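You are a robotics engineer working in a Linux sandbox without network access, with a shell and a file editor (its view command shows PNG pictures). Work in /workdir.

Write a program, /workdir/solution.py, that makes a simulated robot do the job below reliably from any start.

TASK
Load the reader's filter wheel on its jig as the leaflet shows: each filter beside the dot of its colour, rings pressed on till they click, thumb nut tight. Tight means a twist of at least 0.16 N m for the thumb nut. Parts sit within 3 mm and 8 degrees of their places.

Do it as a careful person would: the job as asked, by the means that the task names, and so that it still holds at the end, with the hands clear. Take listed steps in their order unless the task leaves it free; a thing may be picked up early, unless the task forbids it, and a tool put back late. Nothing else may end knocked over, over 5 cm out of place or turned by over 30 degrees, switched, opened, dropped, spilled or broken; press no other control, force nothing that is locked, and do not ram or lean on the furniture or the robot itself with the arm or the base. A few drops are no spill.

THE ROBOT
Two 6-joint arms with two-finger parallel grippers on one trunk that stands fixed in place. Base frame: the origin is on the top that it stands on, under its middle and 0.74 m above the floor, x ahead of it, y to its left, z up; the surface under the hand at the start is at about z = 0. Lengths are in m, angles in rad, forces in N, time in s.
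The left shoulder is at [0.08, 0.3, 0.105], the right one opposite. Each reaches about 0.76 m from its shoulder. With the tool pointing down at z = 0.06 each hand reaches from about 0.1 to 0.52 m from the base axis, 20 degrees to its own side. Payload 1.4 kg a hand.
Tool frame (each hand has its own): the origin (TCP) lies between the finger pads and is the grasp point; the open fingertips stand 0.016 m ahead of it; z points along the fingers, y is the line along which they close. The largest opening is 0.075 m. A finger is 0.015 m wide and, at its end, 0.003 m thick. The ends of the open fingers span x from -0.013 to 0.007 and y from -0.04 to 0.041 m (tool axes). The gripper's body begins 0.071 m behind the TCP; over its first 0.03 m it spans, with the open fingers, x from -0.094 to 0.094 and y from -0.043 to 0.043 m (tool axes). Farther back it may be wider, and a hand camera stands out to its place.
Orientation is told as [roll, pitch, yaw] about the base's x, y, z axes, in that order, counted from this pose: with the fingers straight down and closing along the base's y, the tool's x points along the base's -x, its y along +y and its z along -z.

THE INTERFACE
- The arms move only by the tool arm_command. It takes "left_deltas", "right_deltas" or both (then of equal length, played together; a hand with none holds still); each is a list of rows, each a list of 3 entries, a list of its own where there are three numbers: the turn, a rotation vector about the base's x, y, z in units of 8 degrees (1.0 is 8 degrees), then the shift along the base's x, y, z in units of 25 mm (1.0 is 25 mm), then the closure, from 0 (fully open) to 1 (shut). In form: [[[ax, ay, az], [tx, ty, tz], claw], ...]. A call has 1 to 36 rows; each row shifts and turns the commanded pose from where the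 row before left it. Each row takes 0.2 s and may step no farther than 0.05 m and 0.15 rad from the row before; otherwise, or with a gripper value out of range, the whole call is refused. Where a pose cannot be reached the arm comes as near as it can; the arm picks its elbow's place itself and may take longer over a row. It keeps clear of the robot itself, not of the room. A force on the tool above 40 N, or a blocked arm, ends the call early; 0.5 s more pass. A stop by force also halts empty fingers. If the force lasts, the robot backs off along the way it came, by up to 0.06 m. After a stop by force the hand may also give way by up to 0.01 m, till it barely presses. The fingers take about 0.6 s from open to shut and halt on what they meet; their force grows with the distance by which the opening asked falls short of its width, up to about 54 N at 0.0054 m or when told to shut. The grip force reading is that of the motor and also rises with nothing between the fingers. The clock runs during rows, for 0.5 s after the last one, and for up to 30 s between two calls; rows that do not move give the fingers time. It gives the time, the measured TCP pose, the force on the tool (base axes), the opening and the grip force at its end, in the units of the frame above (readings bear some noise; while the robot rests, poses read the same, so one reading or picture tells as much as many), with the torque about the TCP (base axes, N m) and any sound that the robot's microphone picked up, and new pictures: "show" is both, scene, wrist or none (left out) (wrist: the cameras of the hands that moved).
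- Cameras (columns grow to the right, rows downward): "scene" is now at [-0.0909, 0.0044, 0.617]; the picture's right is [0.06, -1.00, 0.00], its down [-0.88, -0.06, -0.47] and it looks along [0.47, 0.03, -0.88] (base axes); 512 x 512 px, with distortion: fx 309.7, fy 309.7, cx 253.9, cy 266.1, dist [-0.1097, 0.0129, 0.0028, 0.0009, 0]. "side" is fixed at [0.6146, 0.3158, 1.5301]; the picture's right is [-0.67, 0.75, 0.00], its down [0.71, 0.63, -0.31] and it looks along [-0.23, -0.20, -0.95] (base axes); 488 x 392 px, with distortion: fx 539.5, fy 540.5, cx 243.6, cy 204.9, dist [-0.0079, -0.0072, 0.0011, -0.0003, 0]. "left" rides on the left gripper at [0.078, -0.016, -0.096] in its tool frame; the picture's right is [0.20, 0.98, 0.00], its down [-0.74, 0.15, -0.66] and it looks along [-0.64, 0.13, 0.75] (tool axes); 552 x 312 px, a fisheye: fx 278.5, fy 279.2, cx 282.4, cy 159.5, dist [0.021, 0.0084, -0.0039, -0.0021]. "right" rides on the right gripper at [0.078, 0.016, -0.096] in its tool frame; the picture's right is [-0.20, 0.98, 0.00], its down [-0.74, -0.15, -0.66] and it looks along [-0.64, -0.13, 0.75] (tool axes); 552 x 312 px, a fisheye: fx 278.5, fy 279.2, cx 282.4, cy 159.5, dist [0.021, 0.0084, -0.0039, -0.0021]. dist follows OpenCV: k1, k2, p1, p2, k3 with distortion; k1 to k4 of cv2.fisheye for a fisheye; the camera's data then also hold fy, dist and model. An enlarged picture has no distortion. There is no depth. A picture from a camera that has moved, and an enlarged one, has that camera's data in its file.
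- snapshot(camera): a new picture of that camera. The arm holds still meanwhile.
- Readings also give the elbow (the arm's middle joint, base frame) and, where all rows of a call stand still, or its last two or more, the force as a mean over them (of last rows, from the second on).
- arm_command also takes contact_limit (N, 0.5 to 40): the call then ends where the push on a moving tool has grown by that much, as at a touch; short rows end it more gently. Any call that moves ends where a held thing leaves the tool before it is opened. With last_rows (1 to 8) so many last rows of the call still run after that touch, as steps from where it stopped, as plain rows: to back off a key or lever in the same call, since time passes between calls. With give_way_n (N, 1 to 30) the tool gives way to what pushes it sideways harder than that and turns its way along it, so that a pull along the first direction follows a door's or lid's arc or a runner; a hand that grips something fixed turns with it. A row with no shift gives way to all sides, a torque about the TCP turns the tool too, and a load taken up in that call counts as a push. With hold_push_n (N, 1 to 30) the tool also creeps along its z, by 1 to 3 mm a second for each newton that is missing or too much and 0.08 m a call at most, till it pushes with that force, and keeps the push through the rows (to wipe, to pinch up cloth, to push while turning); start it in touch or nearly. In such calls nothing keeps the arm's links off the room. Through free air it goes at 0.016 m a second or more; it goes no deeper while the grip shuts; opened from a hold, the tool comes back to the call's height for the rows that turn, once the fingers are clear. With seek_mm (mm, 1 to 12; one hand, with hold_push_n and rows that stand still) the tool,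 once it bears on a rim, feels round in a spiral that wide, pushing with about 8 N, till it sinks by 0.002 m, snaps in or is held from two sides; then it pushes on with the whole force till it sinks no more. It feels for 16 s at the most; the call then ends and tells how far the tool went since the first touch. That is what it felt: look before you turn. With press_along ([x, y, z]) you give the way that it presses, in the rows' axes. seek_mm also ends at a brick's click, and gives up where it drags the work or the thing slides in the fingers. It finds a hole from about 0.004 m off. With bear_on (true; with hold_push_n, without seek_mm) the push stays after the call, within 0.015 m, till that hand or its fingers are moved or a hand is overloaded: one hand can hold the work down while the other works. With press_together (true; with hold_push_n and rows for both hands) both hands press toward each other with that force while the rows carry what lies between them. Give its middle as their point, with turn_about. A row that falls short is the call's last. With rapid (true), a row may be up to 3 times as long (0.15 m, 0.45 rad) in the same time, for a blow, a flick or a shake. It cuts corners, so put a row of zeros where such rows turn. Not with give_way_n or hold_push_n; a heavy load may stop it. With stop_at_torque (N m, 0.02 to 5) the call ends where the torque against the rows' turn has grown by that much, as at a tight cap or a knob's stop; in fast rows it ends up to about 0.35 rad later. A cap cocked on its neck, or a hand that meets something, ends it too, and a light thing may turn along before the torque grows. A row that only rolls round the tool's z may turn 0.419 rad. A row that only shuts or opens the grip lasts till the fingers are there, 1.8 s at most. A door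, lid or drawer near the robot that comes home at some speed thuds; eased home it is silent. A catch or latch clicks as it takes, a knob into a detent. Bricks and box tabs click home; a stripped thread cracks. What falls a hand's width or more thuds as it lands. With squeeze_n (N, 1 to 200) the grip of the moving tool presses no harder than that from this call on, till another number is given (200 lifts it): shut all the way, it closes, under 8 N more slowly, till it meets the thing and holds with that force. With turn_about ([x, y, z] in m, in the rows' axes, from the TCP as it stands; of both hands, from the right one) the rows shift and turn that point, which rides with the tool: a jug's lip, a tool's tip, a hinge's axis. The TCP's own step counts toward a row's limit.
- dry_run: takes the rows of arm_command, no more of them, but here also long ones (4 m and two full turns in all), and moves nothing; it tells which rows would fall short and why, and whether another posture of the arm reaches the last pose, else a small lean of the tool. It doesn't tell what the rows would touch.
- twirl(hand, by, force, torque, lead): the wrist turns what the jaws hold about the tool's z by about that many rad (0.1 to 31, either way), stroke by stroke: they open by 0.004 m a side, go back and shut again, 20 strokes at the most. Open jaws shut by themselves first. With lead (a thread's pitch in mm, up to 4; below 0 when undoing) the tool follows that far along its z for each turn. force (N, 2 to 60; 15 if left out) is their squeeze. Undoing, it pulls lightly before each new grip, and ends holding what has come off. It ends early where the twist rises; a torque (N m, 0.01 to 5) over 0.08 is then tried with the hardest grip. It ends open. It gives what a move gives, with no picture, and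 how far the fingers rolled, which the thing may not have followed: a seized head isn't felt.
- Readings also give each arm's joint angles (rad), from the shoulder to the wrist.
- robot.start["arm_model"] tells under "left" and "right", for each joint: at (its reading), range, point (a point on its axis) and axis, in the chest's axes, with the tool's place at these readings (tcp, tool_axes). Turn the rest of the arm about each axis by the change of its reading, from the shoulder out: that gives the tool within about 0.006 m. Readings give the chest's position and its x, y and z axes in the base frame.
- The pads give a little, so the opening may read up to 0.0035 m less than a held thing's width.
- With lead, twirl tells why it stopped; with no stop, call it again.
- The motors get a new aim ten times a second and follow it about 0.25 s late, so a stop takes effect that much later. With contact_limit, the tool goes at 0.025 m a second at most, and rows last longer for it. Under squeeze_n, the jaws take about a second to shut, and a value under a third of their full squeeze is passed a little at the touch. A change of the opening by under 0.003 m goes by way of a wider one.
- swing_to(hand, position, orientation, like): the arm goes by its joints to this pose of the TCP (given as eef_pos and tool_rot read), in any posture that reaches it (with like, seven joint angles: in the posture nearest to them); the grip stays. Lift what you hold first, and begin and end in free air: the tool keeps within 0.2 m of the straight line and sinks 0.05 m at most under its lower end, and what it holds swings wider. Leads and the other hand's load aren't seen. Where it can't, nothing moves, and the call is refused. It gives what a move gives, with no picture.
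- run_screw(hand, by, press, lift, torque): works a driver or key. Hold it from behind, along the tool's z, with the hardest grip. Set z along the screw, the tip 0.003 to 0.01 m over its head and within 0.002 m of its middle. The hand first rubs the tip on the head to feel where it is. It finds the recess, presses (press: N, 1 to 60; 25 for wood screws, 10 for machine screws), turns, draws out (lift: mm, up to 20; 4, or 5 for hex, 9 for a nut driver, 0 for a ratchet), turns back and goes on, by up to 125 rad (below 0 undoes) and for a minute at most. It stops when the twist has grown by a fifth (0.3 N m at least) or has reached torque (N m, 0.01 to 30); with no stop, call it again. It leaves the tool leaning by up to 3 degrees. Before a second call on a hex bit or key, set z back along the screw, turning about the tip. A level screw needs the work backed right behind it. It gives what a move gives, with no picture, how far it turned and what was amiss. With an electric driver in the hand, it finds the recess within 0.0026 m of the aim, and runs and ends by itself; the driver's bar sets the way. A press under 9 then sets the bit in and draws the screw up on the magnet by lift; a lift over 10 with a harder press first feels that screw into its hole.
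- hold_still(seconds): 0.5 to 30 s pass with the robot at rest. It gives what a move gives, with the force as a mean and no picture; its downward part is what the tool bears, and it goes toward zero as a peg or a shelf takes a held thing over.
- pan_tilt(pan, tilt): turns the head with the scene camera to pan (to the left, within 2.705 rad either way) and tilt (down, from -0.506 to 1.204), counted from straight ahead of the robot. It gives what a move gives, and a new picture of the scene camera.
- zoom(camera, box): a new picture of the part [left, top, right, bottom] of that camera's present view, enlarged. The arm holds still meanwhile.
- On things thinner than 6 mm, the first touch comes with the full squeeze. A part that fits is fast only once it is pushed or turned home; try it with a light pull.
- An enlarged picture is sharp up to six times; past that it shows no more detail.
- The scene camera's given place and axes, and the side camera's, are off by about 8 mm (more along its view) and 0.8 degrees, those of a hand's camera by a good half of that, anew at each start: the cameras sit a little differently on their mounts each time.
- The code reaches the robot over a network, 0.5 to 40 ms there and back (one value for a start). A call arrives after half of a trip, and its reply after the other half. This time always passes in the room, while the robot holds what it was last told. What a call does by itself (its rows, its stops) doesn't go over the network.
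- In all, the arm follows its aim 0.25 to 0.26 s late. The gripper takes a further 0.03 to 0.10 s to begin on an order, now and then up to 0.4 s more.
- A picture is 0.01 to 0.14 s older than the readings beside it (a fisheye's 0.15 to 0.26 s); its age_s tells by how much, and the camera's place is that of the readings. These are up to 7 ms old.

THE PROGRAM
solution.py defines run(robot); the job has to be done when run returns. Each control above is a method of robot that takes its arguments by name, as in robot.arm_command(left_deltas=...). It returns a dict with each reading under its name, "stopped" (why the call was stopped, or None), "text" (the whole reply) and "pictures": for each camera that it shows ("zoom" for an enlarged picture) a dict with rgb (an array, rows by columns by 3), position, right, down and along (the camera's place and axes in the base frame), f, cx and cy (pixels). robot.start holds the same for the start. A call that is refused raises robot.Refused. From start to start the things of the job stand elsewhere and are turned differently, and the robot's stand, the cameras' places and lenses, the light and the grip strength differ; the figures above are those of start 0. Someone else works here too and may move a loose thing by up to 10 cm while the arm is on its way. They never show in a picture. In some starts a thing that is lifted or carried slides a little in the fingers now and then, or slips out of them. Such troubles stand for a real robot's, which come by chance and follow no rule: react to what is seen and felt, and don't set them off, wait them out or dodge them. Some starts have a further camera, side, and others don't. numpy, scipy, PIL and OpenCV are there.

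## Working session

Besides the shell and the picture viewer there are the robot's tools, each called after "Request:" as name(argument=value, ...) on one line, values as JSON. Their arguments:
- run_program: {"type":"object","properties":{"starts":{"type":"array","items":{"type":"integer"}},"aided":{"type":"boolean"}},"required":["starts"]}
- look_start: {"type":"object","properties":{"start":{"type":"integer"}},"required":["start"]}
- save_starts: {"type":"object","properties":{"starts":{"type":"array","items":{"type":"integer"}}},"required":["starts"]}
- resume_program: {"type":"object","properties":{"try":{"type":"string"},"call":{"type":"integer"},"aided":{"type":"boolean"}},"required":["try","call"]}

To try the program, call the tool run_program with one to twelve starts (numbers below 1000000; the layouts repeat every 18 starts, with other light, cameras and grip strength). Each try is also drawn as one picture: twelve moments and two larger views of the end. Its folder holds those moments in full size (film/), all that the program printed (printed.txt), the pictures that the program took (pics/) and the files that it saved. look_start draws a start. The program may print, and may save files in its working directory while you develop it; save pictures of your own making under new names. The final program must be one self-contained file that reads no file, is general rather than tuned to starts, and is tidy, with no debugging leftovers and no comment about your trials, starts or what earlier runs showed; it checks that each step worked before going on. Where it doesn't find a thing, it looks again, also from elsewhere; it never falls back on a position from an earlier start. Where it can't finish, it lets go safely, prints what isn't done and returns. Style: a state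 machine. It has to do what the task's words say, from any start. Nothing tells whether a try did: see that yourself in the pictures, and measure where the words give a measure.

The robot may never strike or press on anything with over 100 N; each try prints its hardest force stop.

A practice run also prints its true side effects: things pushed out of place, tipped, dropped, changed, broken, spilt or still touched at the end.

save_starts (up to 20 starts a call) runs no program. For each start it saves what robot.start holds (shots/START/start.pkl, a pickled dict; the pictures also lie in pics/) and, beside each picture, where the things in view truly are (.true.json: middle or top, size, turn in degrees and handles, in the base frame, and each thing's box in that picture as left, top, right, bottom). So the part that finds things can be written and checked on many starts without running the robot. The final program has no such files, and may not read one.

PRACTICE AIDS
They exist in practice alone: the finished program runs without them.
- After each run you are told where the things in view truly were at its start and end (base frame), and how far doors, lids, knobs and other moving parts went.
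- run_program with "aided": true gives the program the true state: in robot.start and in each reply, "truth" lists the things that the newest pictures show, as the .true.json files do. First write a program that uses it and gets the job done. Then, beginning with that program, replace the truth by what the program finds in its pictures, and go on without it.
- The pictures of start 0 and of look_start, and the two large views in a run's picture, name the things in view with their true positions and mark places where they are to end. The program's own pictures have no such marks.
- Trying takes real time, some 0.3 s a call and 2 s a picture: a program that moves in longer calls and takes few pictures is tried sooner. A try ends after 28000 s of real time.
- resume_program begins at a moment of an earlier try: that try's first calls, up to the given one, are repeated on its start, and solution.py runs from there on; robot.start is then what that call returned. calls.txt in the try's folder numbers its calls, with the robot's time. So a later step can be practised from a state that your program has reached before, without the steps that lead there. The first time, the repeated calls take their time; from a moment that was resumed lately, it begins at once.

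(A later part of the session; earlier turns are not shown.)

```bash
cd /workdir && cat src/a_geom.py src/b_shapes.py src/c_vision.py
```

```text
from dataclasses import dataclass
from enum import Enum, auto

import cv2
import numpy as np
from scipy.spatial.transform import Rotation

MM = 1e-3
DEG = np.pi / 180
UP = np.array([0.0, 0.0, 1.0])
TOOL_DOWN = np.diag([-1.0, 1.0, -1.0])


# ---------------------------------------------------------------- poses (4 x 4 matrices)

def rot(vector):
    return cv2.Rodrigues(np.asarray(vector, float).reshape(3, 1))[0]


def rotvec(matrix):
    return Rotation.from_matrix(matrix[:3, :3]).as_rotvec()


def pose(position=(0, 0, 0), rotation=None):
    out = np.eye(4)
    out[:3, 3] = position
    if rotation is not None:
        out[:3, :3] = rotation
    return out


def upright(position, yaw=0.0):
    return pose(position, rot(UP * yaw))


def inv(frame):
    return pose(-frame[:3, :3].T @ frame[:3, 3], frame[:3, :3].T)


def apply(frame, points):
    return np.asarray(points, float) @ frame[:3, :3].T + frame[:3, 3]


def nudged(frame, step):
    """The frame turned by step[:3] about its own origin and shifted by step[3:]."""
    return pose(frame[:3, 3] + step[3:], rot(step[:3]) @ frame[:3, :3])


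def difference(frame, origin):
    """The step that nudges origin onto frame."""
    return np.r_[rotvec(frame[:3, :3] @ origin[:3, :3].T), frame[:3, 3] - origin[:3, 3]]


def yaw_of(frame):
    return np.arctan2(frame[1, 0], frame[0, 0])


def lean_of(frame):
    return np.arccos(np.clip(frame[2, 2], -1, 1))


def wrap(angle):
    return (angle + np.pi) % (2 * np.pi) - np.pi


def heading(angle):
    return np.array([np.cos(angle), np.sin(angle), 0.0])


def norm(vector):
    return float(np.linalg.norm(vector))


def tool_rotation(yaw, tilt):
    """Fingers down and closing level, then leaning by tilt so that they point along yaw."""
    return rot(UP * yaw) @ rot([0, -tilt, 0]) @ TOOL_DOWN


def skew(vector):
    x, y, z = vector
    return np.array([[0, -z, y], [z, 0, -x], [-y, x, 0]])


def carried(lever):
    """Maps a step (turn, shift) about one point to the same step about a point lever away."""
    out = np.eye(6)
    out[3:, :3] = -skew(lever)
    return out


def turned(rotation):
    """Maps a step (turn, shift) from a frame's own axes to the axes that it is given in."""
    return np.kron(np.eye(2), rotation[:3, :3])


def spread(turn_deg, shift_mm):
    """Standard deviations of a step (turn, shift)."""
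    return np.r_[np.broadcast_to(turn_deg, 3) * DEG, np.broadcast_to(shift_mm, 3) * MM]


def raised(frame, height):
    return pose(frame[:3, 3] + UP * height, frame[:3, :3])
# ---------------------------------------------------------------- what the things look like

class Shape:
    """Edges to look for and tubes that hide them, in a thing's own frame. Sizes are given in mm."""

    def __init__(self):
        self.points, self.tangents = np.zeros((0, 3)), np.zeros((0, 3))
        self.walls, self.tubes = [], []

    def _add(self, points, tangents):
        self.points = np.vstack([self.points, points * MM])
        self.tangents = np.vstack([self.tangents, tangents])
        return self

    def circle(self, radius, z, count, at=(0, 0)):
        angle = (np.arange(count) + 0.5) * 2 * np.pi / count
        cos, sin = np.cos(angle), np.sin(angle)
        return self._add(np.c_[at[0] + radius * cos, at[1] + radius * sin, z + 0 * cos], np.c_[-sin, cos, 0 * cos])

    def line(self, start, end, count):
        way = np.subtract(end, start)
        return self._add(start + np.linspace(0.12, 0.88, count)[:, None] * way, np.tile(way / norm(way), (count, 1)))

    def triangle(self, tip, base, half_width, z):
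        corners = [(tip, 0, z), (base, half_width, z), (base, -half_width, z)]
        for index in range(3):
            self.line(corners[index], corners[index - 1], 7)
        return self

    def wall(self, radius, low, high):
        """A round wall about the axis, of which the two side lines are seen."""
        self.walls.append((radius * MM, np.linspace(low, high, 10)[1:-1] * MM))
        return self

    def tube(self, inner, outer, low, high, at=(0, 0)):
        self.tubes.append(np.array([*at, inner, outer, low, high]) * MM)
        return self

    def hides(self, points, eye, margin=-0.2 * MM):
        """Which of the points the tubes, grown by margin, hide from the eye."""
        rays, hidden = eye - points, np.zeros(len(points), bool)
        for x, y, inner, outer, low, high in self.tubes:
            ends = (np.array([[low - margin], [high + margin]]) - points[:, 2]) / rays[:, 2]
            first, last = np.maximum(ends.min(0), 0), np.minimum(ends.max(0), 1)
            start, flat = points[:, :2] - (x, y), rays[:, :2]
            middle = np.clip(-(start * flat).sum(1) / (flat * flat).sum(1), first, last)
            near, one, two = (np.linalg.norm(start + t[:, None] * flat, axis=1) for t in (middle, first, last))
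            hidden |= (last > first) & (near < outer + margin) & (np.maximum(one, two) > inner - margin * (inner > 0))
        return hidden

    def outline(self, eye):
        """The edge points that the eye sees, and the edges' directions there."""
        points, tangents = [self.points], [self.tangents]
        for radius, heights in self.walls:
            opening = np.arccos(min(radius / np.hypot(eye[0], eye[1]), 1))
            for side in (-1, 1):
                points.append(radius * heading(np.arctan2(eye[1], eye[0]) + side * opening) + heights[:, None] * UP)
                tangents.append(np.tile(UP, (len(heights), 1)))
        points, tangents = np.vstack(points), np.vstack(tangents)
        seen = ~self.hides(points, eye)
        return points[seen], tangents[seen]


POCKET_ANGLES = (30 + 60 * np.arange(6)) * DEG
POCKET_RADIUS = 52 * MM
DOT_RADIUS = 26.5 * MM


def jig_shape():
    shape = Shape().circle(64, 14, 110).triangle(68.8, 79.6, 6.4, 8).wall(4, 40, 62).circle(2.9, 64.2, 12)
    corners = [(80, 90, 7.3), (80, -90, 7.3), (-80, -90, 7.3), (-80, 90, 7.3)]
    for index, (x, y, _) in enumerate(corners):
        shape.line(corners[index], corners[index - 1], 30)
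        shape.circle(1.7, 10.4, 8, at=(68.8 * np.sign(x), 78.4 * np.sign(y)))
    return shape.tube(0, 64, 0, 14).tube(0, 7, 0, 37).tube(0, 4, 0, 63)


def wheel_shape():
    shape = Shape().circle(72.3, 8, 110).circle(72.3, 0, 110).circle(14, 25.6, 32).circle(7.35, 25.6, 16)
    shape.triangle(71.1, 60, 6.1, 8).tube(7.35, 14, 0, 25.6).tube(69, 72.3, 0, 8).tube(7.35, 38, 0, 8)
    for angle in POCKET_ANGLES:
        at = heading(angle)[:2] * POCKET_RADIUS / MM
        shape.circle(5.2, 8, 16, at=heading(angle)[:2] * DOT_RADIUS / MM)
        shape.circle(15.55, 10.85, 24, at).circle(13.8, 10.85, 24, at).circle(9.9, 0.2, 20, at)
        shape.tube(13.8, 27, 0, 8, at).tube(13.8, 15.55, 0, 10.85, at).tube(9.9, 15.55, 0.2, 3, at)
    return shape


def filter_shape():
    shape = Shape().circle(12.4, 16.7, 64).circle(12.5, 0.8, 64).circle(9.5, 17, 48)
    return shape.wall(12.5, 1, 16.6).tube(0, 12.4, 0.8, 16.7)


def ring_shape():
    shape = Shape().circle(19.5, 15, 80).circle(19.5, 0.5, 80).circle(10.5, 15, 56)
    return shape.wall(19.5, 0.5, 15).tube(10.5, 19.5, 12.5, 15).tube(16, 19.5, 0.5, 15)


def cover_shape():
    shape = Shape().circle(71, 3.3, 120).circle(14, 16.9, 48).circle(4.25, 17, 20).circle(14, 3.3, 48)
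    return shape.wall(14, 3.3, 17).tube(4.25, 14, 0, 16.9)


def nut_shape():
    shape = Shape().circle(14.8, 22.6, 64).circle(14.8, 10.8, 64).circle(10.5, 0.4, 40)
    return shape.wall(14.8, 10.8, 22.6).tube(0, 14.8, 10.8, 22.6).tube(0, 10.5, 0.4, 11)


def fingers_shape(opening):
    """The outline of the two fingers as the hand's camera sees it."""
    shape = Shape()
    edges = [((5.5, 3.1, 14.5), (5.3, 7.2, -8), 16), ((-9.2, 0, 13.3), (-30, 0, -14.4), 20),
             ((5.5, 0.8, 16), (5.5, 2.4, 16), 4), ((3.5, 0, 16), (-2.5, 0, 16), 5)]
    for side in (-1, 1):
        for start, end, count in edges:
            shape.line(*[np.array([x, side * (opening / MM / 2 + y), z]) for x, y, z in (start, end)], count)
    return shape


# A finger's sections from the tip back, in mm: z, lowest x, highest x, thickness.
FINGER_SECTIONS = [(16, -7.5, 5.5, 3), (-12, -28.5, 6, 8.5), (-35, -50, 7, 22), (-56, -88, 8, 35)]


def finger_pieces(opening):
    """The corners of the convex pieces that the fingers are made of, in the tool frame."""
    return [np.array([(x * MM, side * (opening / 2 + y * MM), z * MM)
                      for z, low, high, thickness in pair for x in (low, high) for y in (0, thickness)])
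            for side in (-1, 1) for pair in zip(FINGER_SECTIONS, FINGER_SECTIONS[1:])]


def hand_points(opening):
    """Points on the fingers, the gripper's body and its camera, in the tool frame."""
    sections, points = np.array(FINGER_SECTIONS)[::-1], []
    for z in (16, 11, 5, -3, -12, -22, -33, -44, -56):
        low, high, thickness = (np.interp(z, sections[:, 0], sections[:, column]) for column in (1, 2, 3))
        points += [(x, side * (opening / MM / 2 + y), z) for x in np.linspace(low, high, int((high - low) / 7) + 2)
                   for y in (0, thickness) for side in (-1, 1)]
    points += [(x, y, z) for x in np.linspace(-94, 94, 11) for y in np.linspace(-43, 43, 5) for z in (-71, -110)]
    return np.array(points) * MM


@dataclass(frozen=True, eq=False)
class Kind:
    name: str
    shape: Shape
    bulk: tuple                 # (radius, height) of the upright cylinders that it fills, the widest first
    face: tuple                 # (height, radius) of the circles by which it is spotted
    bite: float = 0.0           # how far down from its top the fingertips reach
    mark: tuple = None          # (x, z, +1 if light or -1 if dark) of the triangle that gives its direction
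    least_share: float = 0.45   # of its outline that has to show for it to count as seen

    @property
    def radius(self):
        return self.bulk[0][0]

    @property
    def height(self):
        return self.bulk[-1][1]

    @property
    def width(self):
        """Across the place where the fingers take it."""
        return 2 * self.bulk[-1][0]


JIG = Kind("jig", jig_shape(), ((0.064, 0.0143), (0.007, 0.037), (0.004, 0.064)), ((0.0143, 0.064),),
           mark=(0.076, 0.008, -1))
WHEEL = Kind("wheel", wheel_shape(), ((0.073, 0.0105), (0.014, 0.026)), ((0.006, 0.073),), 0.012, (0.064, 0.008, 1))
FILTER = Kind("filter", filter_shape(), ((0.0125, 0.017),), ((0.017, 0.01245), (0.017, 0.0091)), 0.0075)
RING = Kind("ring", ring_shape(), ((0.0195, 0.015),), ((0.015, 0.01945), (0.015, 0.01025)), 0.010)
COVER = Kind("cover", cover_shape(), ((0.071, 0.003), (0.014, 0.017)), ((0.002, 0.0705), (0.017, 0.0139)), 0.011)
NUT = Kind("nut", nut_shape(), ((0.015, 0.024),), ((0.023, 0.0146),), 0.012, least_share=0.36)
PARTS = (WHEEL, COVER, FILTER, RING, NUT)

HUES = {"red": 4, "orange": 26, "yellow": 47, "green": 137, "blue": 216, "purple": 264}
BRASS_HUE, TURQUOISE_HUE = 42, 187
# ---------------------------------------------------------------- finding edges in pictures

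class View:
    """An enlarged, distortion-free picture and the camera that took it."""

    def __init__(self, picture, camera):
        self.camera = camera
        self.image = cv2.GaussianBlur(picture["rgb"].astype(np.float32), (0, 0), 0.8)
        self.size = np.array(self.image.shape[1::-1])
        self.f, self.centre = picture["f"], np.array([picture["cx"], picture["cy"]])
        self.covered = np.zeros(self.image.shape[:2], np.uint8)
        self.mount, self.pose = camera.base(), camera.pose()

    def pixels(self, points):
        local = apply(inv(self.pose), points)
        return self.f * local[..., :2] / np.maximum(local[..., 2:], 1e-3) + self.centre

    def motion(self, points, origin):
        """How the points' pixels move with a step (turn, shift) about origin: n x 2 x 6."""
        local = apply(inv(self.pose), points)
        depth = local[:, 2, None, None]
        slope = np.concatenate([np.tile(np.eye(2), (len(local), 1, 1)), -local[:, :2, None] / depth], axis=2)
        shift = self.f / depth * slope @ self.pose[:3, :3].T
        return np.concatenate([np.cross((points - origin)[:, None], shift), shift], axis=2)

    def cover(self, corners):
        """Marks the convex body with these corners as standing in the way."""
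        hull = cv2.convexHull(np.clip(self.pixels(corners), -9000, 9000).astype(np.int32))
        cv2.fillConvexPoly(self.covered, hull, 1)
        cv2.polylines(self.covered, [hull], True, 1, int(self.f / 70) + 4)

    def shows(self, pixels):
        column, row = np.clip(pixels, 0, self.size - 1).astype(int).T
        return ((pixels > 3) & (pixels < self.size - 4)).all(axis=1) & (self.covered[row, column] == 0)

    def sample(self, pixels):
        pixels = pixels.astype(np.float32)
        return cv2.remap(self.image, pixels[..., 0], pixels[..., 1], cv2.INTER_CUBIC, borderMode=cv2.BORDER_REPLICATE)

    def colour(self, points):
        """The median colour (red, green, blue) at the points, or None if they don't show."""
        pixels = self.pixels(points)
        pixels = pixels[self.shows(pixels)]
        return np.median(self.sample(pixels[None])[0], axis=0) if len(pixels) else None

    def edges_across(self, pixels, normals, reach):
        """The distance along each normal to the likeliest edge within reach, and its contrast."""
        steps = np.arange(-reach - 1, reach + 1.01, 0.5)
        lines = pixels[:, None] + steps[:, None] * normals[:, None]
        along = normals[:, None, ::-1] * (-1.5, 1.5)
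        profile = (self.sample(lines - along) + self.sample(lines) + self.sample(lines + along)) / 3
        slope = np.linalg.norm(profile[:, 2:] - profile[:, :-2], axis=2)
        before, middle, after = slope[:, :-2], slope[:, 1:-1], slope[:, 2:]
        peaks = middle * (middle >= after) * (middle > before) * np.exp(-0.5 * (steps[2:-2] / reach) ** 2)
        best = np.arange(len(pixels)), peaks.argmax(axis=1)
        bend = np.minimum(before[best] - 2 * middle[best] + after[best], -1e-6)
        offset = steps[2:-2][best[1]] + np.clip(0.25 * (before[best] - after[best]) / bend, -0.5, 0.5)
        return offset, middle[best] * (peaks[best] > 0)


def edge_directions(image, faint):
    """Twice the edges' direction as a complex number for each pixel, of length near 1 on a clear edge."""
    across, down = cv2.Sobel(image, -1, 1, 0), cv2.Sobel(image, -1, 0, 1)
    xx, yy, xy = (across * across).sum(2), (down * down).sum(2), (across * down).sum(2)
    return ((xx - yy + 2j * xy) / (xx + yy + faint ** 2)).astype(np.complex64)


def hue_and_saturation(colour):
    hue, saturation, _ = cv2.cvtColor(np.float32([[colour]]) / 255, cv2.COLOR_RGB2HSV)[0, 0]
    return hue, saturation


def hue_gap(one, two):
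    return abs((one - two + 180) % 360 - 180)


@dataclass
class Match:
    pose: np.ndarray            # the best pose by the picture and the guess
    rest: np.ndarray            # the further step to the best pose by the picture alone
    noise: np.ndarray           # the covariance of the latter
    share: float                # of the edge points in view, those that lie on an edge
    count: int                  # how many those are


class Matcher:
    """Fits a shape's edges to a view, starting from a guessed pose and the guess's covariance."""

    COARSE = 4

    def __init__(self, view, shape, guess, doubt, hidden=None):
        self.view, self.shape, self.guess, self.doubt, self.hidden = view, shape, guess, doubt, hidden

    def outline(self, frame, clipped=True):
        """Pixels, normals and pixel motion of the edge points that should show."""
        view = self.view
        points, tangents = self.shape.outline(apply(inv(frame), view.pose[:3, 3]))
        points, tangents = apply(frame, points), tangents @ frame[:3, :3].T
        keep = view.shows(view.pixels(points)) if clipped else np.ones(len(points), bool)
        if self.hidden is not None:
            keep &= ~self.hidden(points)
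        points, tangents = points[keep], tangents[keep]
        motion = view.motion(points, frame[:3, 3])
        along = np.einsum("nij,nj->ni", motion[:, :, 3:], tangents)
        normals = along[:, ::-1] * (-1, 1) / np.linalg.norm(along, axis=1, keepdims=True)
        return view.pixels(points), normals, motion

    def variants(self):
        """The guess, bent in the two ways that its doubt changes the outline most, shifts aside."""
        _, normals, motion = self.outline(self.guess)
        if len(normals) < 12:
            return []
        root = np.linalg.cholesky(self.doubt)
        effect = np.einsum("ni,nij->nj", normals, motion) @ root
        effect -= normals @ np.linalg.lstsq(normals, effect, rcond=None)[0]
        _, sizes, ways = np.linalg.svd(effect / np.sqrt(len(normals)), full_matrices=False)
        counts = np.minimum((2.5 * sizes[:2] / 5 + 0.4).astype(int), (4, 2))
        amounts = [np.linspace(-2.5, 2.5, 2 * count + 3)[1:-1] for count in counts]
        return [nudged(self.guess, root @ (a * ways[0] + b * ways[1])) for a in amounts[0] for b in amounts[1]]

    def candidates(self):
        """Poses near the guess whose outline lies best on the picture's edges, the best first."""
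        view, step = self.view, self.COARSE
        small = cv2.resize(view.image, None, fx=1 / step, fy=1 / step, interpolation=cv2.INTER_AREA)
        field = edge_directions(cv2.GaussianBlur(small, (0, 0), 0.7), 50) * (view.covered[::step, ::step] == 0)
        found = []
        for frame in self.variants():
            pixels, normals, motion = self.outline(frame)
            if len(pixels) < 12:
                continue
            middle = motion.mean(axis=0)
            scatter = middle @ self.doubt @ middle.T + np.eye(2)
            reach = int(min(3.5 * np.sqrt(scatter.diagonal().max()), 220) / step) + 1
            padded = np.pad(field, reach)
            score = np.zeros((2 * reach + 1,) * 2, np.float32)
            for (column, row), turn in zip((pixels / step).astype(int), (normals @ (1, -1j)) ** 2):
                score += (padded[row:row + len(score), column:column + len(score)] * np.complex64(turn)).real
            shifts = np.stack(np.meshgrid(*[np.arange(-reach, reach + 1) * step] * 2), axis=-1)
            score = score / len(pixels) - 0.006 * (shifts @ np.linalg.inv(scatter) * shifts).sum(-1)
            best = np.unravel_index(score.argmax(), score.shape)
            found.append((score[best], nudged(frame, self.doubt @ middle.T @ np.linalg.solve(scatter, shifts[best]))))
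        return [frame for _, frame in sorted(found, key=lambda entry: -entry[0])[:3]] + [self.guess]

    def refine(self, frame):
        stiffness = np.linalg.inv(self.doubt)
        for reach in (9, 6, 4, 3, 2, 2):
            pixels, normals, motion = self.outline(frame)
            if len(pixels) < 12:
                return None
            offset, contrast = self.view.edges_across(pixels, normals, reach)
            effect = np.einsum("ni,nij->nj", normals, motion)
            trust = np.clip((contrast - 1) / 8, 0, 1) * min(1, 60 / len(pixels))
            away, step = difference(frame, self.guess), np.zeros(6)
            for scale in np.array([0.6, 0.35, 0.25, 0.25]) * reach:
                weight = trust / (1 + ((offset - effect @ step) / scale) ** 2) ** 2 / max(0.4, scale / 2) ** 2
                information, pull = effect.T @ (effect * weight[:, None]), effect.T @ (weight * offset)
                step = np.linalg.solve(information + stiffness, pull - stiffness @ away)
            frame = nudged(frame, step)
        noise = np.linalg.inv(information + np.diag(spread(30, 200) ** -2.0))
        on_edge = (np.abs(offset - effect @ step) < 1) & (contrast > 2.5)
        return frame, noise, noise @ (pull - information @ step), on_edge

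    def best(self):
        fits = [fit for fit in map(self.refine, self.candidates()) if fit is not None]
        if not fits:
            return None
        frame, noise, rest, on_edge = max(fits, key=lambda fit: fit[3].mean())
        return Match(frame, rest, noise, on_edge.mean(), int(on_edge.sum()))


# ---------------------------------------------------------------- spotting things on the table

def spots(view, kind, middle, reach):
    """The places within reach of middle where the kind's circles show, the clearest first."""
    cell = 2 * MM if kind.radius > 0.05 else MM
    ticks = np.arange(-reach, reach, cell)
    grid = np.stack(np.meshgrid(middle[0] + ticks, middle[1] + ticks), axis=-1)
    blur = 0.4 * cell * view.f / norm(view.pose[:3, 3] - [*middle[:2], 0])
    image = cv2.GaussianBlur(view.image, (0, 0), blur)
    score = 0
    for height, radius in kind.face:
        pixels = view.pixels(np.dstack([grid, np.full(grid.shape[:2], height)])).astype(np.float32)
        from_above = cv2.remap(image, pixels[..., 0], pixels[..., 1], cv2.INTER_LINEAR, borderMode=cv2.BORDER_REPLICATE)
        field = edge_directions(from_above, 35) * view.shows(pixels.reshape(-1, 2)).reshape(grid.shape[:2])
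        span = np.arange(-int(radius / cell) - 2, int(radius / cell) + 3)
        place = span + 1j * span[:, None]
        band = np.exp(-0.5 * ((np.abs(place) - radius / cell) / 0.6) ** 2)
        kernel = band / band.sum() * np.exp(2j * np.angle(place)) / len(kind.face)
        for part in (np.real, np.imag):
            score = score + cv2.filter2D(part(field).copy(), -1, part(kernel), borderType=cv2.BORDER_CONSTANT)
    peaks = (score == cv2.dilate(score, np.ones((21, 21)))) & (score > 0.3)
    return grid[peaks][np.argsort(-score[peaks])][:16]


def direction(view, kind, place):
    """The yaw of a marked thing at place: its edges give it up to symmetry, its triangle decides."""
    x, z, sign = kind.mark
    yaws = np.arange(0, 360, 2) * DEG
    fit = np.zeros(len(yaws))
    for index, yaw in enumerate(yaws):
        frame = upright([*place, 0], yaw)
        pixels, normals, _ = Matcher(view, kind.shape, frame, None).outline(frame)
        if len(pixels):
            fit[index] = np.minimum(view.edges_across(pixels, normals, 2)[1], 10).mean()
    light = view.sample(view.pixels([[[*place, z] + x * heading(yaw) for yaw in yaws]]))[0].min(axis=1)
    fit = (fit - fit.min()) / (np.ptp(fit) + 1e-9)
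    return yaws[np.argmax(fit + np.clip(sign * (light - np.median(light)) / 60, -1, 1))]


def ring_of_points(frame, radius, height):
    return apply(frame, [radius * heading(angle) + UP * height for angle in np.arange(24) * 15 * DEG])


def hue_name(colour):
    """The name of a filter's or a dot's colour; None for any other."""
    hue, saturation = hue_and_saturation(colour)
    name = min(HUES, key=lambda name: hue_gap(hue, HUES[name]))
    least = 0.28 if name in ("green", "purple") else 0.47
    return name if saturation > least and hue_gap(hue, HUES[name]) < 25 else None


def dot_name(view, frame, angle):
    """The colour of the dot at this angle on a wheel at frame, None if it doesn't show."""
    points = ring_of_points(pose(DOT_RADIUS * heading(angle)), 0.003, 0.0085)
    points = points[~WHEEL.shape.hides(points, apply(inv(frame), view.pose[:3, 3]), 0.4 * MM)]
    colour = view.colour(apply(frame, points)) if len(points) > 6 else None
    return None if colour is None else hue_name(colour)


def colour_name(view, kind, frame):
    """The colour of a filter at frame, "" for another kind that looks right, None for what does not."""
    radius, height = {FILTER: (0.006, 0.016), RING: (0.015, 0.015), NUT: (0.007, 0.024),
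                      COVER: (0.009, 0.017), WHEEL: (0.035, 0.008), JIG: (0.045, 0.0143)}[kind]
    colour = view.colour(ring_of_points(frame, radius, height))
    if colour is None:
        return None
    if kind is FILTER:
        return hue_name(colour)
    hue, saturation = hue_and_saturation(colour)
    around = view.colour(ring_of_points(frame, kind.radius + 0.012, 0))
    lightness = colour.mean() / (around.mean() if around is not None else 110)
    right = {RING: saturation < 0.25 and lightness > 0.95, JIG: saturation < 0.25 and lightness > 0.7,
             WHEEL: lightness < 0.7, NUT: saturation > 0.45 and hue_gap(hue, BRASS_HUE) < 14,
             COVER: saturation > 0.22 and hue_gap(hue, TURQUOISE_HUE) < 16}[kind]
    return "" if right else None
```

```bash
cd /workdir && cat src/d_belief.py src/e_arm.py hooks.py dev.py build.py chk.py
```

```text
# ---------------------------------------------------------------- the estimate of where everything is

class Belief:
    """One Gaussian over the errors of the arms, the cameras and the things (a Kalman filter)."""

    def __init__(self):
        self.mean, self.cov = np.zeros(0), np.zeros((0, 0))

    def add(self, sigma):
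        block = slice(len(self.mean), len(self.mean) + len(sigma))
        self.mean, self.cov = np.pad(self.mean, (0, len(sigma))), np.pad(self.cov, (0, len(sigma)))
        self.fade(block, 0, sigma)
        return block

    def fade(self, block, kept, sigma):
        """Keeps only the share kept of what is known of the block; the rest is as unsure as sigma."""
        self.mean[block] *= kept
        self.cov[block] *= kept
        self.cov[:, block] *= kept
        self.widen(block, sigma * np.sqrt(1 - kept ** 2))

    def widen(self, block, sigma):
        self.cov[block, block] += np.diag(sigma ** 2)

    def surprise(self, effect, miss, noise):
        return miss @ np.linalg.solve(effect @ self.cov @ effect.T + noise, miss)

    def update(self, effect, miss, noise):
        shared = effect @ self.cov
        gain = np.linalg.solve(shared @ effect.T + noise, shared).T
        self.mean += gain @ miss
        self.cov -= gain @ shared
        self.cov = (self.cov + self.cov.T) / 2


class Body:
    """Something with an uncertain pose on its parent: a camera, a part, the jig."""

    def __init__(self, belief, parent, anchor, sigma):
        self.belief, self.parent, self.anchor = belief, parent, anchor
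        self.block = belief.add(sigma)

    def attach(self, parent, anchor, sigma):
        self.parent, self.anchor = parent, anchor
        self.belief.fade(self.block, 0, sigma)

    def local(self):
        return nudged(self.anchor, self.belief.mean[self.block])

    def base(self):
        return np.eye(4) if self.parent is None else self.parent.pose()

    def pose(self):
        return self.base() @ self.local()

    def place(self):
        return self.pose()[:3, 3]

    def effect(self, point):
        """How the belief's errors move this body, as a step (turn, shift) about point."""
        out = np.zeros((6, len(self.belief.mean))) if self.parent is None else self.parent.effect(point)
        out[:, self.block] = carried(point - self.place()) @ turned(self.base())
        return out


class Thing(Body):
    def __init__(self, belief, kind, colour, anchor, sigma):
        super().__init__(belief, None, anchor, sigma)
        self.kind, self.colour = kind, colour

    @property
    def name(self):
        return f"{self.colour} {self.kind.name}".strip()
# ---------------------------------------------------------------- the arms

class Chain:
    """An arm's kinematics, for many postures at once."""

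    # How far the joints keep from their ends. A nearly straight arm or a fully bent wrist doesn't follow well.
    LOW_MARGIN = np.array([3, 3, 24, 3, 3, 3]) * DEG
    HIGH_MARGIN = np.array([3, 3, 3, 9, 3, 3]) * DEG

    def __init__(self, model, chest):
        self.used = [index for index, (low, high) in enumerate(model["range"]) if high > low]
        self.rest = np.array(model["at"])[self.used]
        self.low, self.high = np.array(model["range"])[self.used].T + [self.LOW_MARGIN, -self.HIGH_MARGIN]
        self.points = np.array(model["point"])[self.used] + chest
        self.axes = np.array(model["axis"])[self.used]
        self.axes /= np.linalg.norm(self.axes, axis=1, keepdims=True)
        self.tool = pose(np.add(model["tcp"], chest), Rotation.from_matrix(np.transpose(model["tool_axes"])).as_matrix())
        self.foot = self.points[0] * (1, 1, 0)

    def forward(self, joints):
        """Tool poses (n x 4 x 4) and the tool's step (turn, shift) for each joint (n x 6 x 6)."""
        frames, axes, points = np.tile(np.eye(4), (len(joints), 1, 1)), [], []
        for axis, point, angle in zip(self.axes, self.points, (joints - self.rest).T[..., None, None]):
            axes.append(frames[:, :3, :3] @ axis)
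            points.append(frames[:, :3, :3] @ point + frames[:, :3, 3])
            link, cross = np.tile(np.eye(4), (len(joints), 1, 1)), skew(axis)
            link[:, :3, :3] += np.sin(angle) * cross + (1 - np.cos(angle)) * (cross @ cross)
            link[:, :3, 3] = point - link[:, :3, :3] @ point
            frames = frames @ link
        frames, axes, points = frames @ self.tool, np.stack(axes, 1), np.stack(points, 1)
        return frames, np.concatenate([axes, np.cross(axes, frames[:, None, :3, 3] - points)], 2).transpose(0, 2, 1)

    def azimuth(self, places):
        way = np.asarray(places) - self.foot
        return np.arctan2(way[..., 1], way[..., 0])

    def inverse(self, goals, turn_weight=0.2, beyond=0.0):
        """The joint angles that come nearest to the goals, and the misses in m; beyond widens their range."""
        joints = np.tile(self.rest, (len(goals), 1))
        joints[:, 0] = self.azimuth(goals[:, :3, 3]) * self.axes[0, 2]
        joints[:, 5] = wrap(np.arctan2(-goals[:, 0, 1], goals[:, 1, 1]) - self.azimuth(goals[:, :3, 3])) * self.axes[5, 2]
        low, high, weight = self.low - beyond, self.high + beyond, np.r_[[turn_weight] * 3, 1, 1, 1]
        for _ in range(18):
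            joints = np.clip(joints, low, high)
            frames, effect = self.forward(joints)
            turn = Rotation.from_matrix(goals[:, :3, :3] @ frames[:, :3, :3].transpose(0, 2, 1)).as_rotvec()
            miss, effect = np.c_[turn, goals[:, :3, 3] - frames[:, :3, 3]] * weight, effect * weight[:, None]
            step = self._descend(effect, miss)
            free = ~((joints <= low) & (step < 0) | (joints >= high) & (step > 0))
            step = self._descend(effect * free[:, None], miss)
            joints = joints + step * np.minimum(1, 0.5 / (np.abs(step).max(1, keepdims=True) + 1e-12))
        return np.clip(joints, low, high), np.linalg.norm(miss, axis=1)

    @staticmethod
    def _descend(effect, miss):
        across = effect.transpose(0, 2, 1)
        return np.linalg.solve(across @ effect + 1e-6 * np.eye(6), across @ miss[..., None])[..., 0]


class Arm:
    """One arm. Its poses are where the tool is believed to be, which is not where the motors read it."""

    # Joint offsets, the sag of the four joints that bear weight, and the lean and shift of the foot.
    MODEL_DOUBT = np.r_[[1.8 * DEG] * 6, [1.2 * DEG] * 4, [0.3 * DEG] * 2, [4 * MM] * 3]
    LOCAL_DOUBT = spread(0.3, 0.8)
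    PLAY = 0.35 * DEG           # about how far the arm can swing on its foot with the motor at rest
    CAMERA_PLACE = np.array([0.078, -0.016, -0.096])

    def __init__(self, robot, side, belief):
        self.robot, self.side, self.belief = robot, side, belief
        self.chain = Chain(robot.start["arm_model"][side], np.array(robot.start["chest position"]))
        self.block, self.local = belief.add(self.MODEL_DOUBT), belief.add(self.LOCAL_DOUBT)
        self.play = belief.add(np.array([self.PLAY / 2]))
        self.reading, self.closure, self.heard = None, 0.0, ""
        self.take(robot.start)
        self.command, self.samples = self.reading, 1
        self.lens = robot.start["pictures"][side]
        mount = pose(self.CAMERA_PLACE * (1, 1 if side == "left" else -1, 1),
                     self.reading[:3, :3].T @ camera_pose(self.lens)[:3, :3])
        self.camera = Body(belief, self, mount, spread(0.5, 4))

    def take(self, reply):
        """Takes over the readings of a reply."""
        reading = pose(reply[f"{self.side}_eef_pos"],
                       Rotation.from_euler("xyz", reply[f"{self.side}_tool_rot"]).as_matrix() @ TOOL_DOWN)
        if self.reading is not None:
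            step = difference(reading, self.reading)
            way = norm(step[3:]) + 0.15 * norm(step[:3])
            if way > 0.2 * MM:
                self.belief.fade(self.local, 0.96 * np.exp(-way / 0.25), self.LOCAL_DOUBT)
        self.reading, self.joints = reading, np.array(reply[f"{self.side}_joint angles"])[self.chain.used]
        self.opening, self.force = reply[f"{self.side}_opening"], np.array(reply[f"{self.side}_wrist_force"])
        self.basis = self._basis(self.joints[None])[0]
        self.heard += str(reply.get("heard", ""))
        return reply

    def _basis(self, joints):
        """How the model's errors move the tool in each posture: n x 6 x errors."""
        frames, effect = self.chain.forward(joints)
        lever = frames[:, :3, :3] @ (-0.044, 0, -0.13)
        load = -(effect[:, 5] + effect[:, 0] * lever[:, 1:2] - effect[:, 1] * lever[:, 0:1]) / 0.3
        foot = np.array([carried(frame[:3, 3] - self.chain.foot) for frame in frames])[:, :, [0, 1, 3, 4, 5]]
        return np.concatenate([effect, (effect * load[:, None])[:, :, 1:5], foot], axis=2)

    def pose(self):
        mean = self.belief.mean
        return nudged(self.reading, self.basis @ mean[self.block] + self.basis[:, :1] @ mean[self.play] + mean[self.local])

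    def place(self):
        return self.pose()[:3, 3]

    def effect(self, point):
        out, lever = np.zeros((6, len(self.belief.mean))), carried(point - self.place())
        out[:, self.block], out[:, self.play], out[:, self.local] = lever @ self.basis, lever @ self.basis[:, :1], lever
        return out

    def errors(self, joints):
        """The steps from what the motors read to where the tool is, in these postures."""
        return self._basis(joints) @ self.belief.mean[self.block] + self.belief.mean[self.local]

    def readings_for(self, goals, rounds=2):
        """What the motors have to read for the tool to be at the goals."""
        goals = readings = np.array(goals)
        for _ in range(rounds):
            error = self.errors(self.chain.inverse(readings, beyond=0.25)[0])
            readings = goals.copy()
            readings[:, :3, :3] = Rotation.from_rotvec(-error[:, :3]).as_matrix() @ goals[:, :3, :3]
            readings[:, :3, 3] -= error[:, 3:]
        return readings

    def rows(self, readings, stride):
        """Rows that lead on from the last command through the readings, stride at most at a time."""
        rows, last = [], self.command
        for reading in readings:
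            step = difference(reading, last)
            count = int(max(norm(step[3:]) / stride, norm(step[:3]) / min(0.14, 6 * stride))) + 1
            rows += [self.row(step / count)] * count
            last = reading
        return rows

    def row(self, step=np.zeros(6)):
        return [(step[:3] / (8 * DEG)).tolist(), (step[3:] / 0.025).tolist(), self.closure]

    def send(self, rows, **options):
        """Plays the rows and keeps track of the commanded pose; returns the last reply."""
        for first in range(0, len(rows), 36):
            batch = rows[first:first + 36]
            reply = self.take(self.robot.arm_command(**{f"{self.side}_deltas": batch}, show="none", **options))
            if reply["stopped"] or fell_short(reply) or "hold_push_n" in options:
                self.lose_track()
                return reply
            for turn, shift, _ in batch:
                self.command = nudged(self.command, np.r_[np.multiply(turn, 8 * DEG), np.multiply(shift, 0.025)])
        return reply

    def lose_track(self):
        """After a move that the robot steered by itself, the reading is the best guess of the command."""
        self.command, self.samples = self.reading, 1
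        self.loosen()

    def loosen(self):
        """The foot's joint may now be anywhere within its play."""
        self.belief.fade(self.play, 0, np.array([self.PLAY / 2]))
        self.belief.mean[self.play] = self.PLAY / 3

    def glide(self, readings, stride, snug=False):
        """Moves through free air. A snug move comes in always from the same side, which takes up the play."""
        end, swing = readings[-1], self.joints[0]
        if snug:
            about = pose(self.chain.foot) @ pose(rotation=rot(-2.2 * self.PLAY * self.chain.axes[0])) @ pose(-self.chain.foot)
            rows = self.rows([*readings[:-1], about @ end], stride) + [self.row()]
            rows += [self.row(difference(end, about @ end) / 3)] * 3
        else:
            rows = self.rows(readings, stride)
        reply = self.send(rows + [self.row()] * 2)
        if reply["stopped"] or fell_short(reply):
            return False
        self.samples = min(self.samples + 1, 3)
        self.command = nudged(self.command, difference(self.reading, self.command) / self.samples)
        if snug:
            self.belief.fade(self.play, 0, np.array([self.PLAY / 10]))
        elif abs(self.joints[0] - swing) > self.PLAY / 2:
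            self.loosen()
        return True

    def move(self, goal, stride=0.008, snug=False):
        """Moves the tool to the goal in a straight line through free air."""
        return self.glide(self.readings_for([goal]), stride, snug)

    def lower(self, depth, stride=0.003):
        """Goes straight down by depth, softly, whether or not something is in the way."""
        return self.send(self.rows([raised(self.command, -depth)], stride) + [self.row()] * 2)

    def set_opening(self, opening, **options):
        self.closure, self.heard = float(np.clip(1 - opening / 0.075, 0, 1)), ""
        self.loosen()
        return self.send([self.row()] * 2, **options)


def fell_short(reply):
    return any("out of reach" in key for key in reply)


def camera_pose(picture):
    axes = np.transpose([picture["right"], picture["down"], picture["along"]])
    return pose(picture["position"], Rotation.from_matrix(axes).as_matrix())


def lens_pixel(lens, point):
    """Where a point, given in the camera's frame, shows in its plain picture."""
    flat, depth = point[:2], max(point[2], 1e-3)
    k = lens.get("dist", np.zeros(5))
    if lens.get("model") == "fisheye":
        angle = np.arctan2(norm(flat), depth)
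        flat = flat / (norm(flat) + 1e-9) * angle * np.polyval([*k[::-1], 1], angle ** 2)
    else:
        flat = flat / depth * np.polyval([k[1], k[0], 1], min(norm(flat / depth) ** 2, 2))
    return lens["f"] * flat + (lens["cx"], lens["cy"])
"""development only: logging, overlays, replay"""
import pickle, numpy as np, cv2, os, time
import lib
from lib import *
np.set_printoptions(suppress=True,linewidth=220,precision=2)
LOG=open('log.txt','a') if os.path.basename(os.getcwd())!='workdir' else None
def log(*a):
    print(*a,file=LOG,flush=True)
class Rec:
    def __init__(s,robot):
        s.r=robot; s.start=robot.start; s.Refused=robot.Refused; s.n=0; s.f=open('calls.pkl','wb'); s.dump('start',{},robot.start)
    def dump(s,n,k,r):
        r=dict(r); r['pictures']={c:{**p,'rgb':cv2.imencode('.png',p['rgb'],[cv2.IMWRITE_PNG_COMPRESSION,1])[1]} for c,p in r.get('pictures',{}).items()}
        pickle.dump((n,k,r),s.f); s.f.flush()
    def __getattr__(s,n):
        if n.startswith('__'): raise AttributeError(n)
        f=getattr(s.r,n)
        def g(**k):
            r=f(**k); s.n+=1; s.dump(n,k,r); Rec.count=s.n
            return r
        return g
    def __reduce__(s): return (int,())
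Rec.count=0
def calls(run):
    out=[]; f=open(run+'/calls.pkl','rb')
    while True:
        try: n,k,r=pickle.load(f)
        except EOFError: return out
        out.append((n,k,r))
def decode(r):
    r=dict(r); r['pictures']={c:{**p,'rgb':cv2.imdecode(p['rgb'],1)} for c,p in r['pictures'].items()}; return r
class Done(Exception): pass
class Replay:
    class Refused(Exception): pass
    def __init__(s,run): s.c=calls(run); s.start=decode(s.c[0][2]); s.n=0
    def __getattr__(s,n):
        if n.startswith('__'): raise AttributeError(n)
        def g(**k):
            s.n+=1; Rec.count=s.n
            if s.n>=len(s.c) or s.c[s.n][0]!=n: raise Done(f'call {s.n} {n}')
            return decode(s.c[s.n][2])
        return g
    def __reduce__(s): return (int,())
OUT='ov'; DRAW=True; _last=[None,None,None]
def overlay(view,m,frame,tag):
    if not DRAW: return
    os.makedirs(OUT,exist_ok=True)
    if _last[0] is not view: _last[:]=view,np.clip(view.image[:,:,::-1]*1.25,0,255).astype(np.uint8).copy(),0
    im=_last[1]; px,n,_=m.outline(frame)
    if len(px):
        o,c=view.edges_across(px,n,2)
        for (u,v),g in zip(px,(abs(o)<1)&(c>2.5)): cv2.circle(im,(int(u*16),int(v*16)),14,(0,255,0) if g else (0,0,255),-1,cv2.LINE_AA,4)
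    _last[2]+=1; cv2.putText(im,tag,(4,16*_last[2]),0,.5,(0,255,255),1,cv2.LINE_AA)
    cv2.imwrite(f'{OUT}/{Rec.count:04d}.jpg',im,[cv2.IMWRITE_JPEG_QUALITY,92])
NAMES={id(k.shape):k.name for k in (JIG,WHEEL,FILTER,RING,COVER,NUT)}
_best=Matcher.best
def best(s):
    m=_best(s); nm=NAMES.get(id(s.shape),'fingers')
    if m is None: log(f'  [{Rec.count}] match {nm} none'); return m
    d=difference(m.pose,s.guess)
    log(f'  [{Rec.count}] match {nm} share {m.share:.2f} n {m.count} at',m.pose[:3,3]*1e3,'d',d[:3]/DEG,d[3:]*1e3,'rest',m.rest[3:]*1e3)
    overlay(s.view,s,m.pose,f'{Rec.count} {nm} {m.share:.2f}')
    return m
Matcher.best=best
KINDS={k.name:k for k in (JIG,WHEEL,FILTER,RING,COVER,NUT)}
def save(obj,path):
    class P(pickle.Pickler):
        def persistent_id(s,o):
            if isinstance(o,Kind): return o.name
            if isinstance(o,(Rec,Replay)): return 'robot'
            if isinstance(o,np.ndarray) and o.dtype==np.uint8 and o.ndim==3: return 'img%d,%d'%o.shape[:2]
    P(open(path,'wb')).dump(obj)
def restore(path,robot):
    class U(pickle.Unpickler):
        def persistent_load(s,i):
            if i.startswith('img'): return np.zeros((*map(int,i[3:].split(',')),3),np.uint8)
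            return robot if i=='robot' else KINDS[i]
    return U(open(path,'rb')).load()
_send=Arm.send
def send(s,rows,**k):
    r=_send(s,rows,**k)
    extra={a:b for a,b in r.items() if 'joints allow' not in a and not a.startswith(('left_','right_')) and a not in ('time_s','text','pictures','stopped','chest position','chest axes','head pan, tilt','truth')}
    log(f'[{Rec.count}] t={r["time_s"]} {s.side} rows {len(rows)}',k,'at',s.place()*1e3,'yaw %.0f lean %.1f'%(hand_yaw(s.pose())/DEG,180-lean_of(s.pose())/DEG),'open %.1f'%(s.opening*1e3),'F',s.force,'M',r[s.side+'_ft_torque'],r['stopped'] or '',extra or '')
    return r
Arm.send=send
import lib as _lib
SAVE_STATES=('choose',)
def _wrap(name):
    f=getattr(Job,name)
    def g(s):
        if name in SAVE_STATES and not isinstance(s.robot,Replay): save(s,f'ck{Rec.count}.pkl')
        t0=time.process_time(); log(f'=== [{Rec.count}] {name.upper()}',s.step.name if s.step and name not in('choose','search') else '')
        r=f(s)
        if name=='choose' and r is State.APPROACH:
            p=s.plan; log('PLAN',s.step.name,'<-',s.part.name,s.part.place()*1e3,p.arm.side,'cost %.2f tilt %.0f pick %.0f put %.0f'%(p.cost,p.tilt/DEG,p.pick_yaw/DEG,p.put_yaw/DEG),'' if p.halt is None else ('HALT',p.halt[:3,3]*1e3,yaw_of(p.halt)/DEG),'cpu %.1f'%(time.process_time()-t0))
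        if name in('survey','search'):
            for t in s.bench.things:
                if t.parent is None: log('FOUND',t.name,t.place()*1e3,round(yaw_of(t.pose())/DEG,1))
            if name=='survey' and s.bench.clutter: cv2.imwrite('clutter.png',((s.bench.clutter.distances<0)*255).astype(np.uint8))
        if name=='read_dots': log('DOTS',[x.colour for x in s.steps if x.kind is FILTER])
        if name in('align','insert','release','start_nut','turn_nut'): log('  OFFSET',s.offset()*1e3)
        log('   ->',r.name)
        return r
    setattr(Job,name,g)
for _s in State:
    if _s is not State.END: _wrap(_s.name.lower())
_inspect=Job.inspect
def inspect(s):
    r=_inspect(s); log('  OFF',r,s.offset()*1e3,'lean %.1f'%(lean_of(s.part.pose())/DEG),'held',s.part.local()[:3,3]*1e3); return r
Job.inspect=inspect
def resume(robot,run,n,state='CHOOSE'):
    robot=Rec(robot); robot.n=Rec.count=n; job=restore(f'/workdir/runs/{run}/ck{n}.pkl',robot); job.run(State[state]); return job
import sys
sys.path.insert(0,'/workdir')
from hooks import *
def run(robot):
    Job(Rec(robot)).run()
import sys,glob
parts=[open(f).read().strip('\n') for f in sorted(glob.glob('/workdir/src/*.py'))]
src='\n\n\n'.join(parts)+'\n'
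open('/workdir/lib.py','w').write(src)
if len(sys.argv)>1 and sys.argv[1]=='final': open('/workdir/solution.py','w').write(src)
"""compare a survey with the truth of its layout"""
from hooks import *
import sys,json,glob,re
def truth(s):
    T={}
    for f in glob.glob(f'shots/{s%18}/pics/*.true.json'):
        for t in json.load(open(f))['things']:
            if any(k in t['name'] for k in ('filter','ring','dust cover','thumb nut')): T[(t['name'],tuple(t['centre']))]=t
    return list(T.values())
if __name__=='__main__':
  for run in sys.argv[1:]:
    s=int(run.split('start')[1]); j=restore(run+'/job.pkl',None); T=truth(s); out=[]; used=set()
    for t in j.bench.loose():
        d=[np.hypot(*(t.place()[:2]-x['centre'][:2])) for x in T]; i=int(np.argmin(d))
        if d[i]>.03 or t.kind.name not in T[i]['name'] or t.colour not in T[i]['name']: out.append(('FALSE',t.name,(t.place()[:2]*1e3).round()))
        else: used.add(i)
    print(run,'jig',j.bench.jig.place()*1e3,out,'MISSED',[(x['name'],x['centre']) for i,x in enumerate(T) if i not in used])
```

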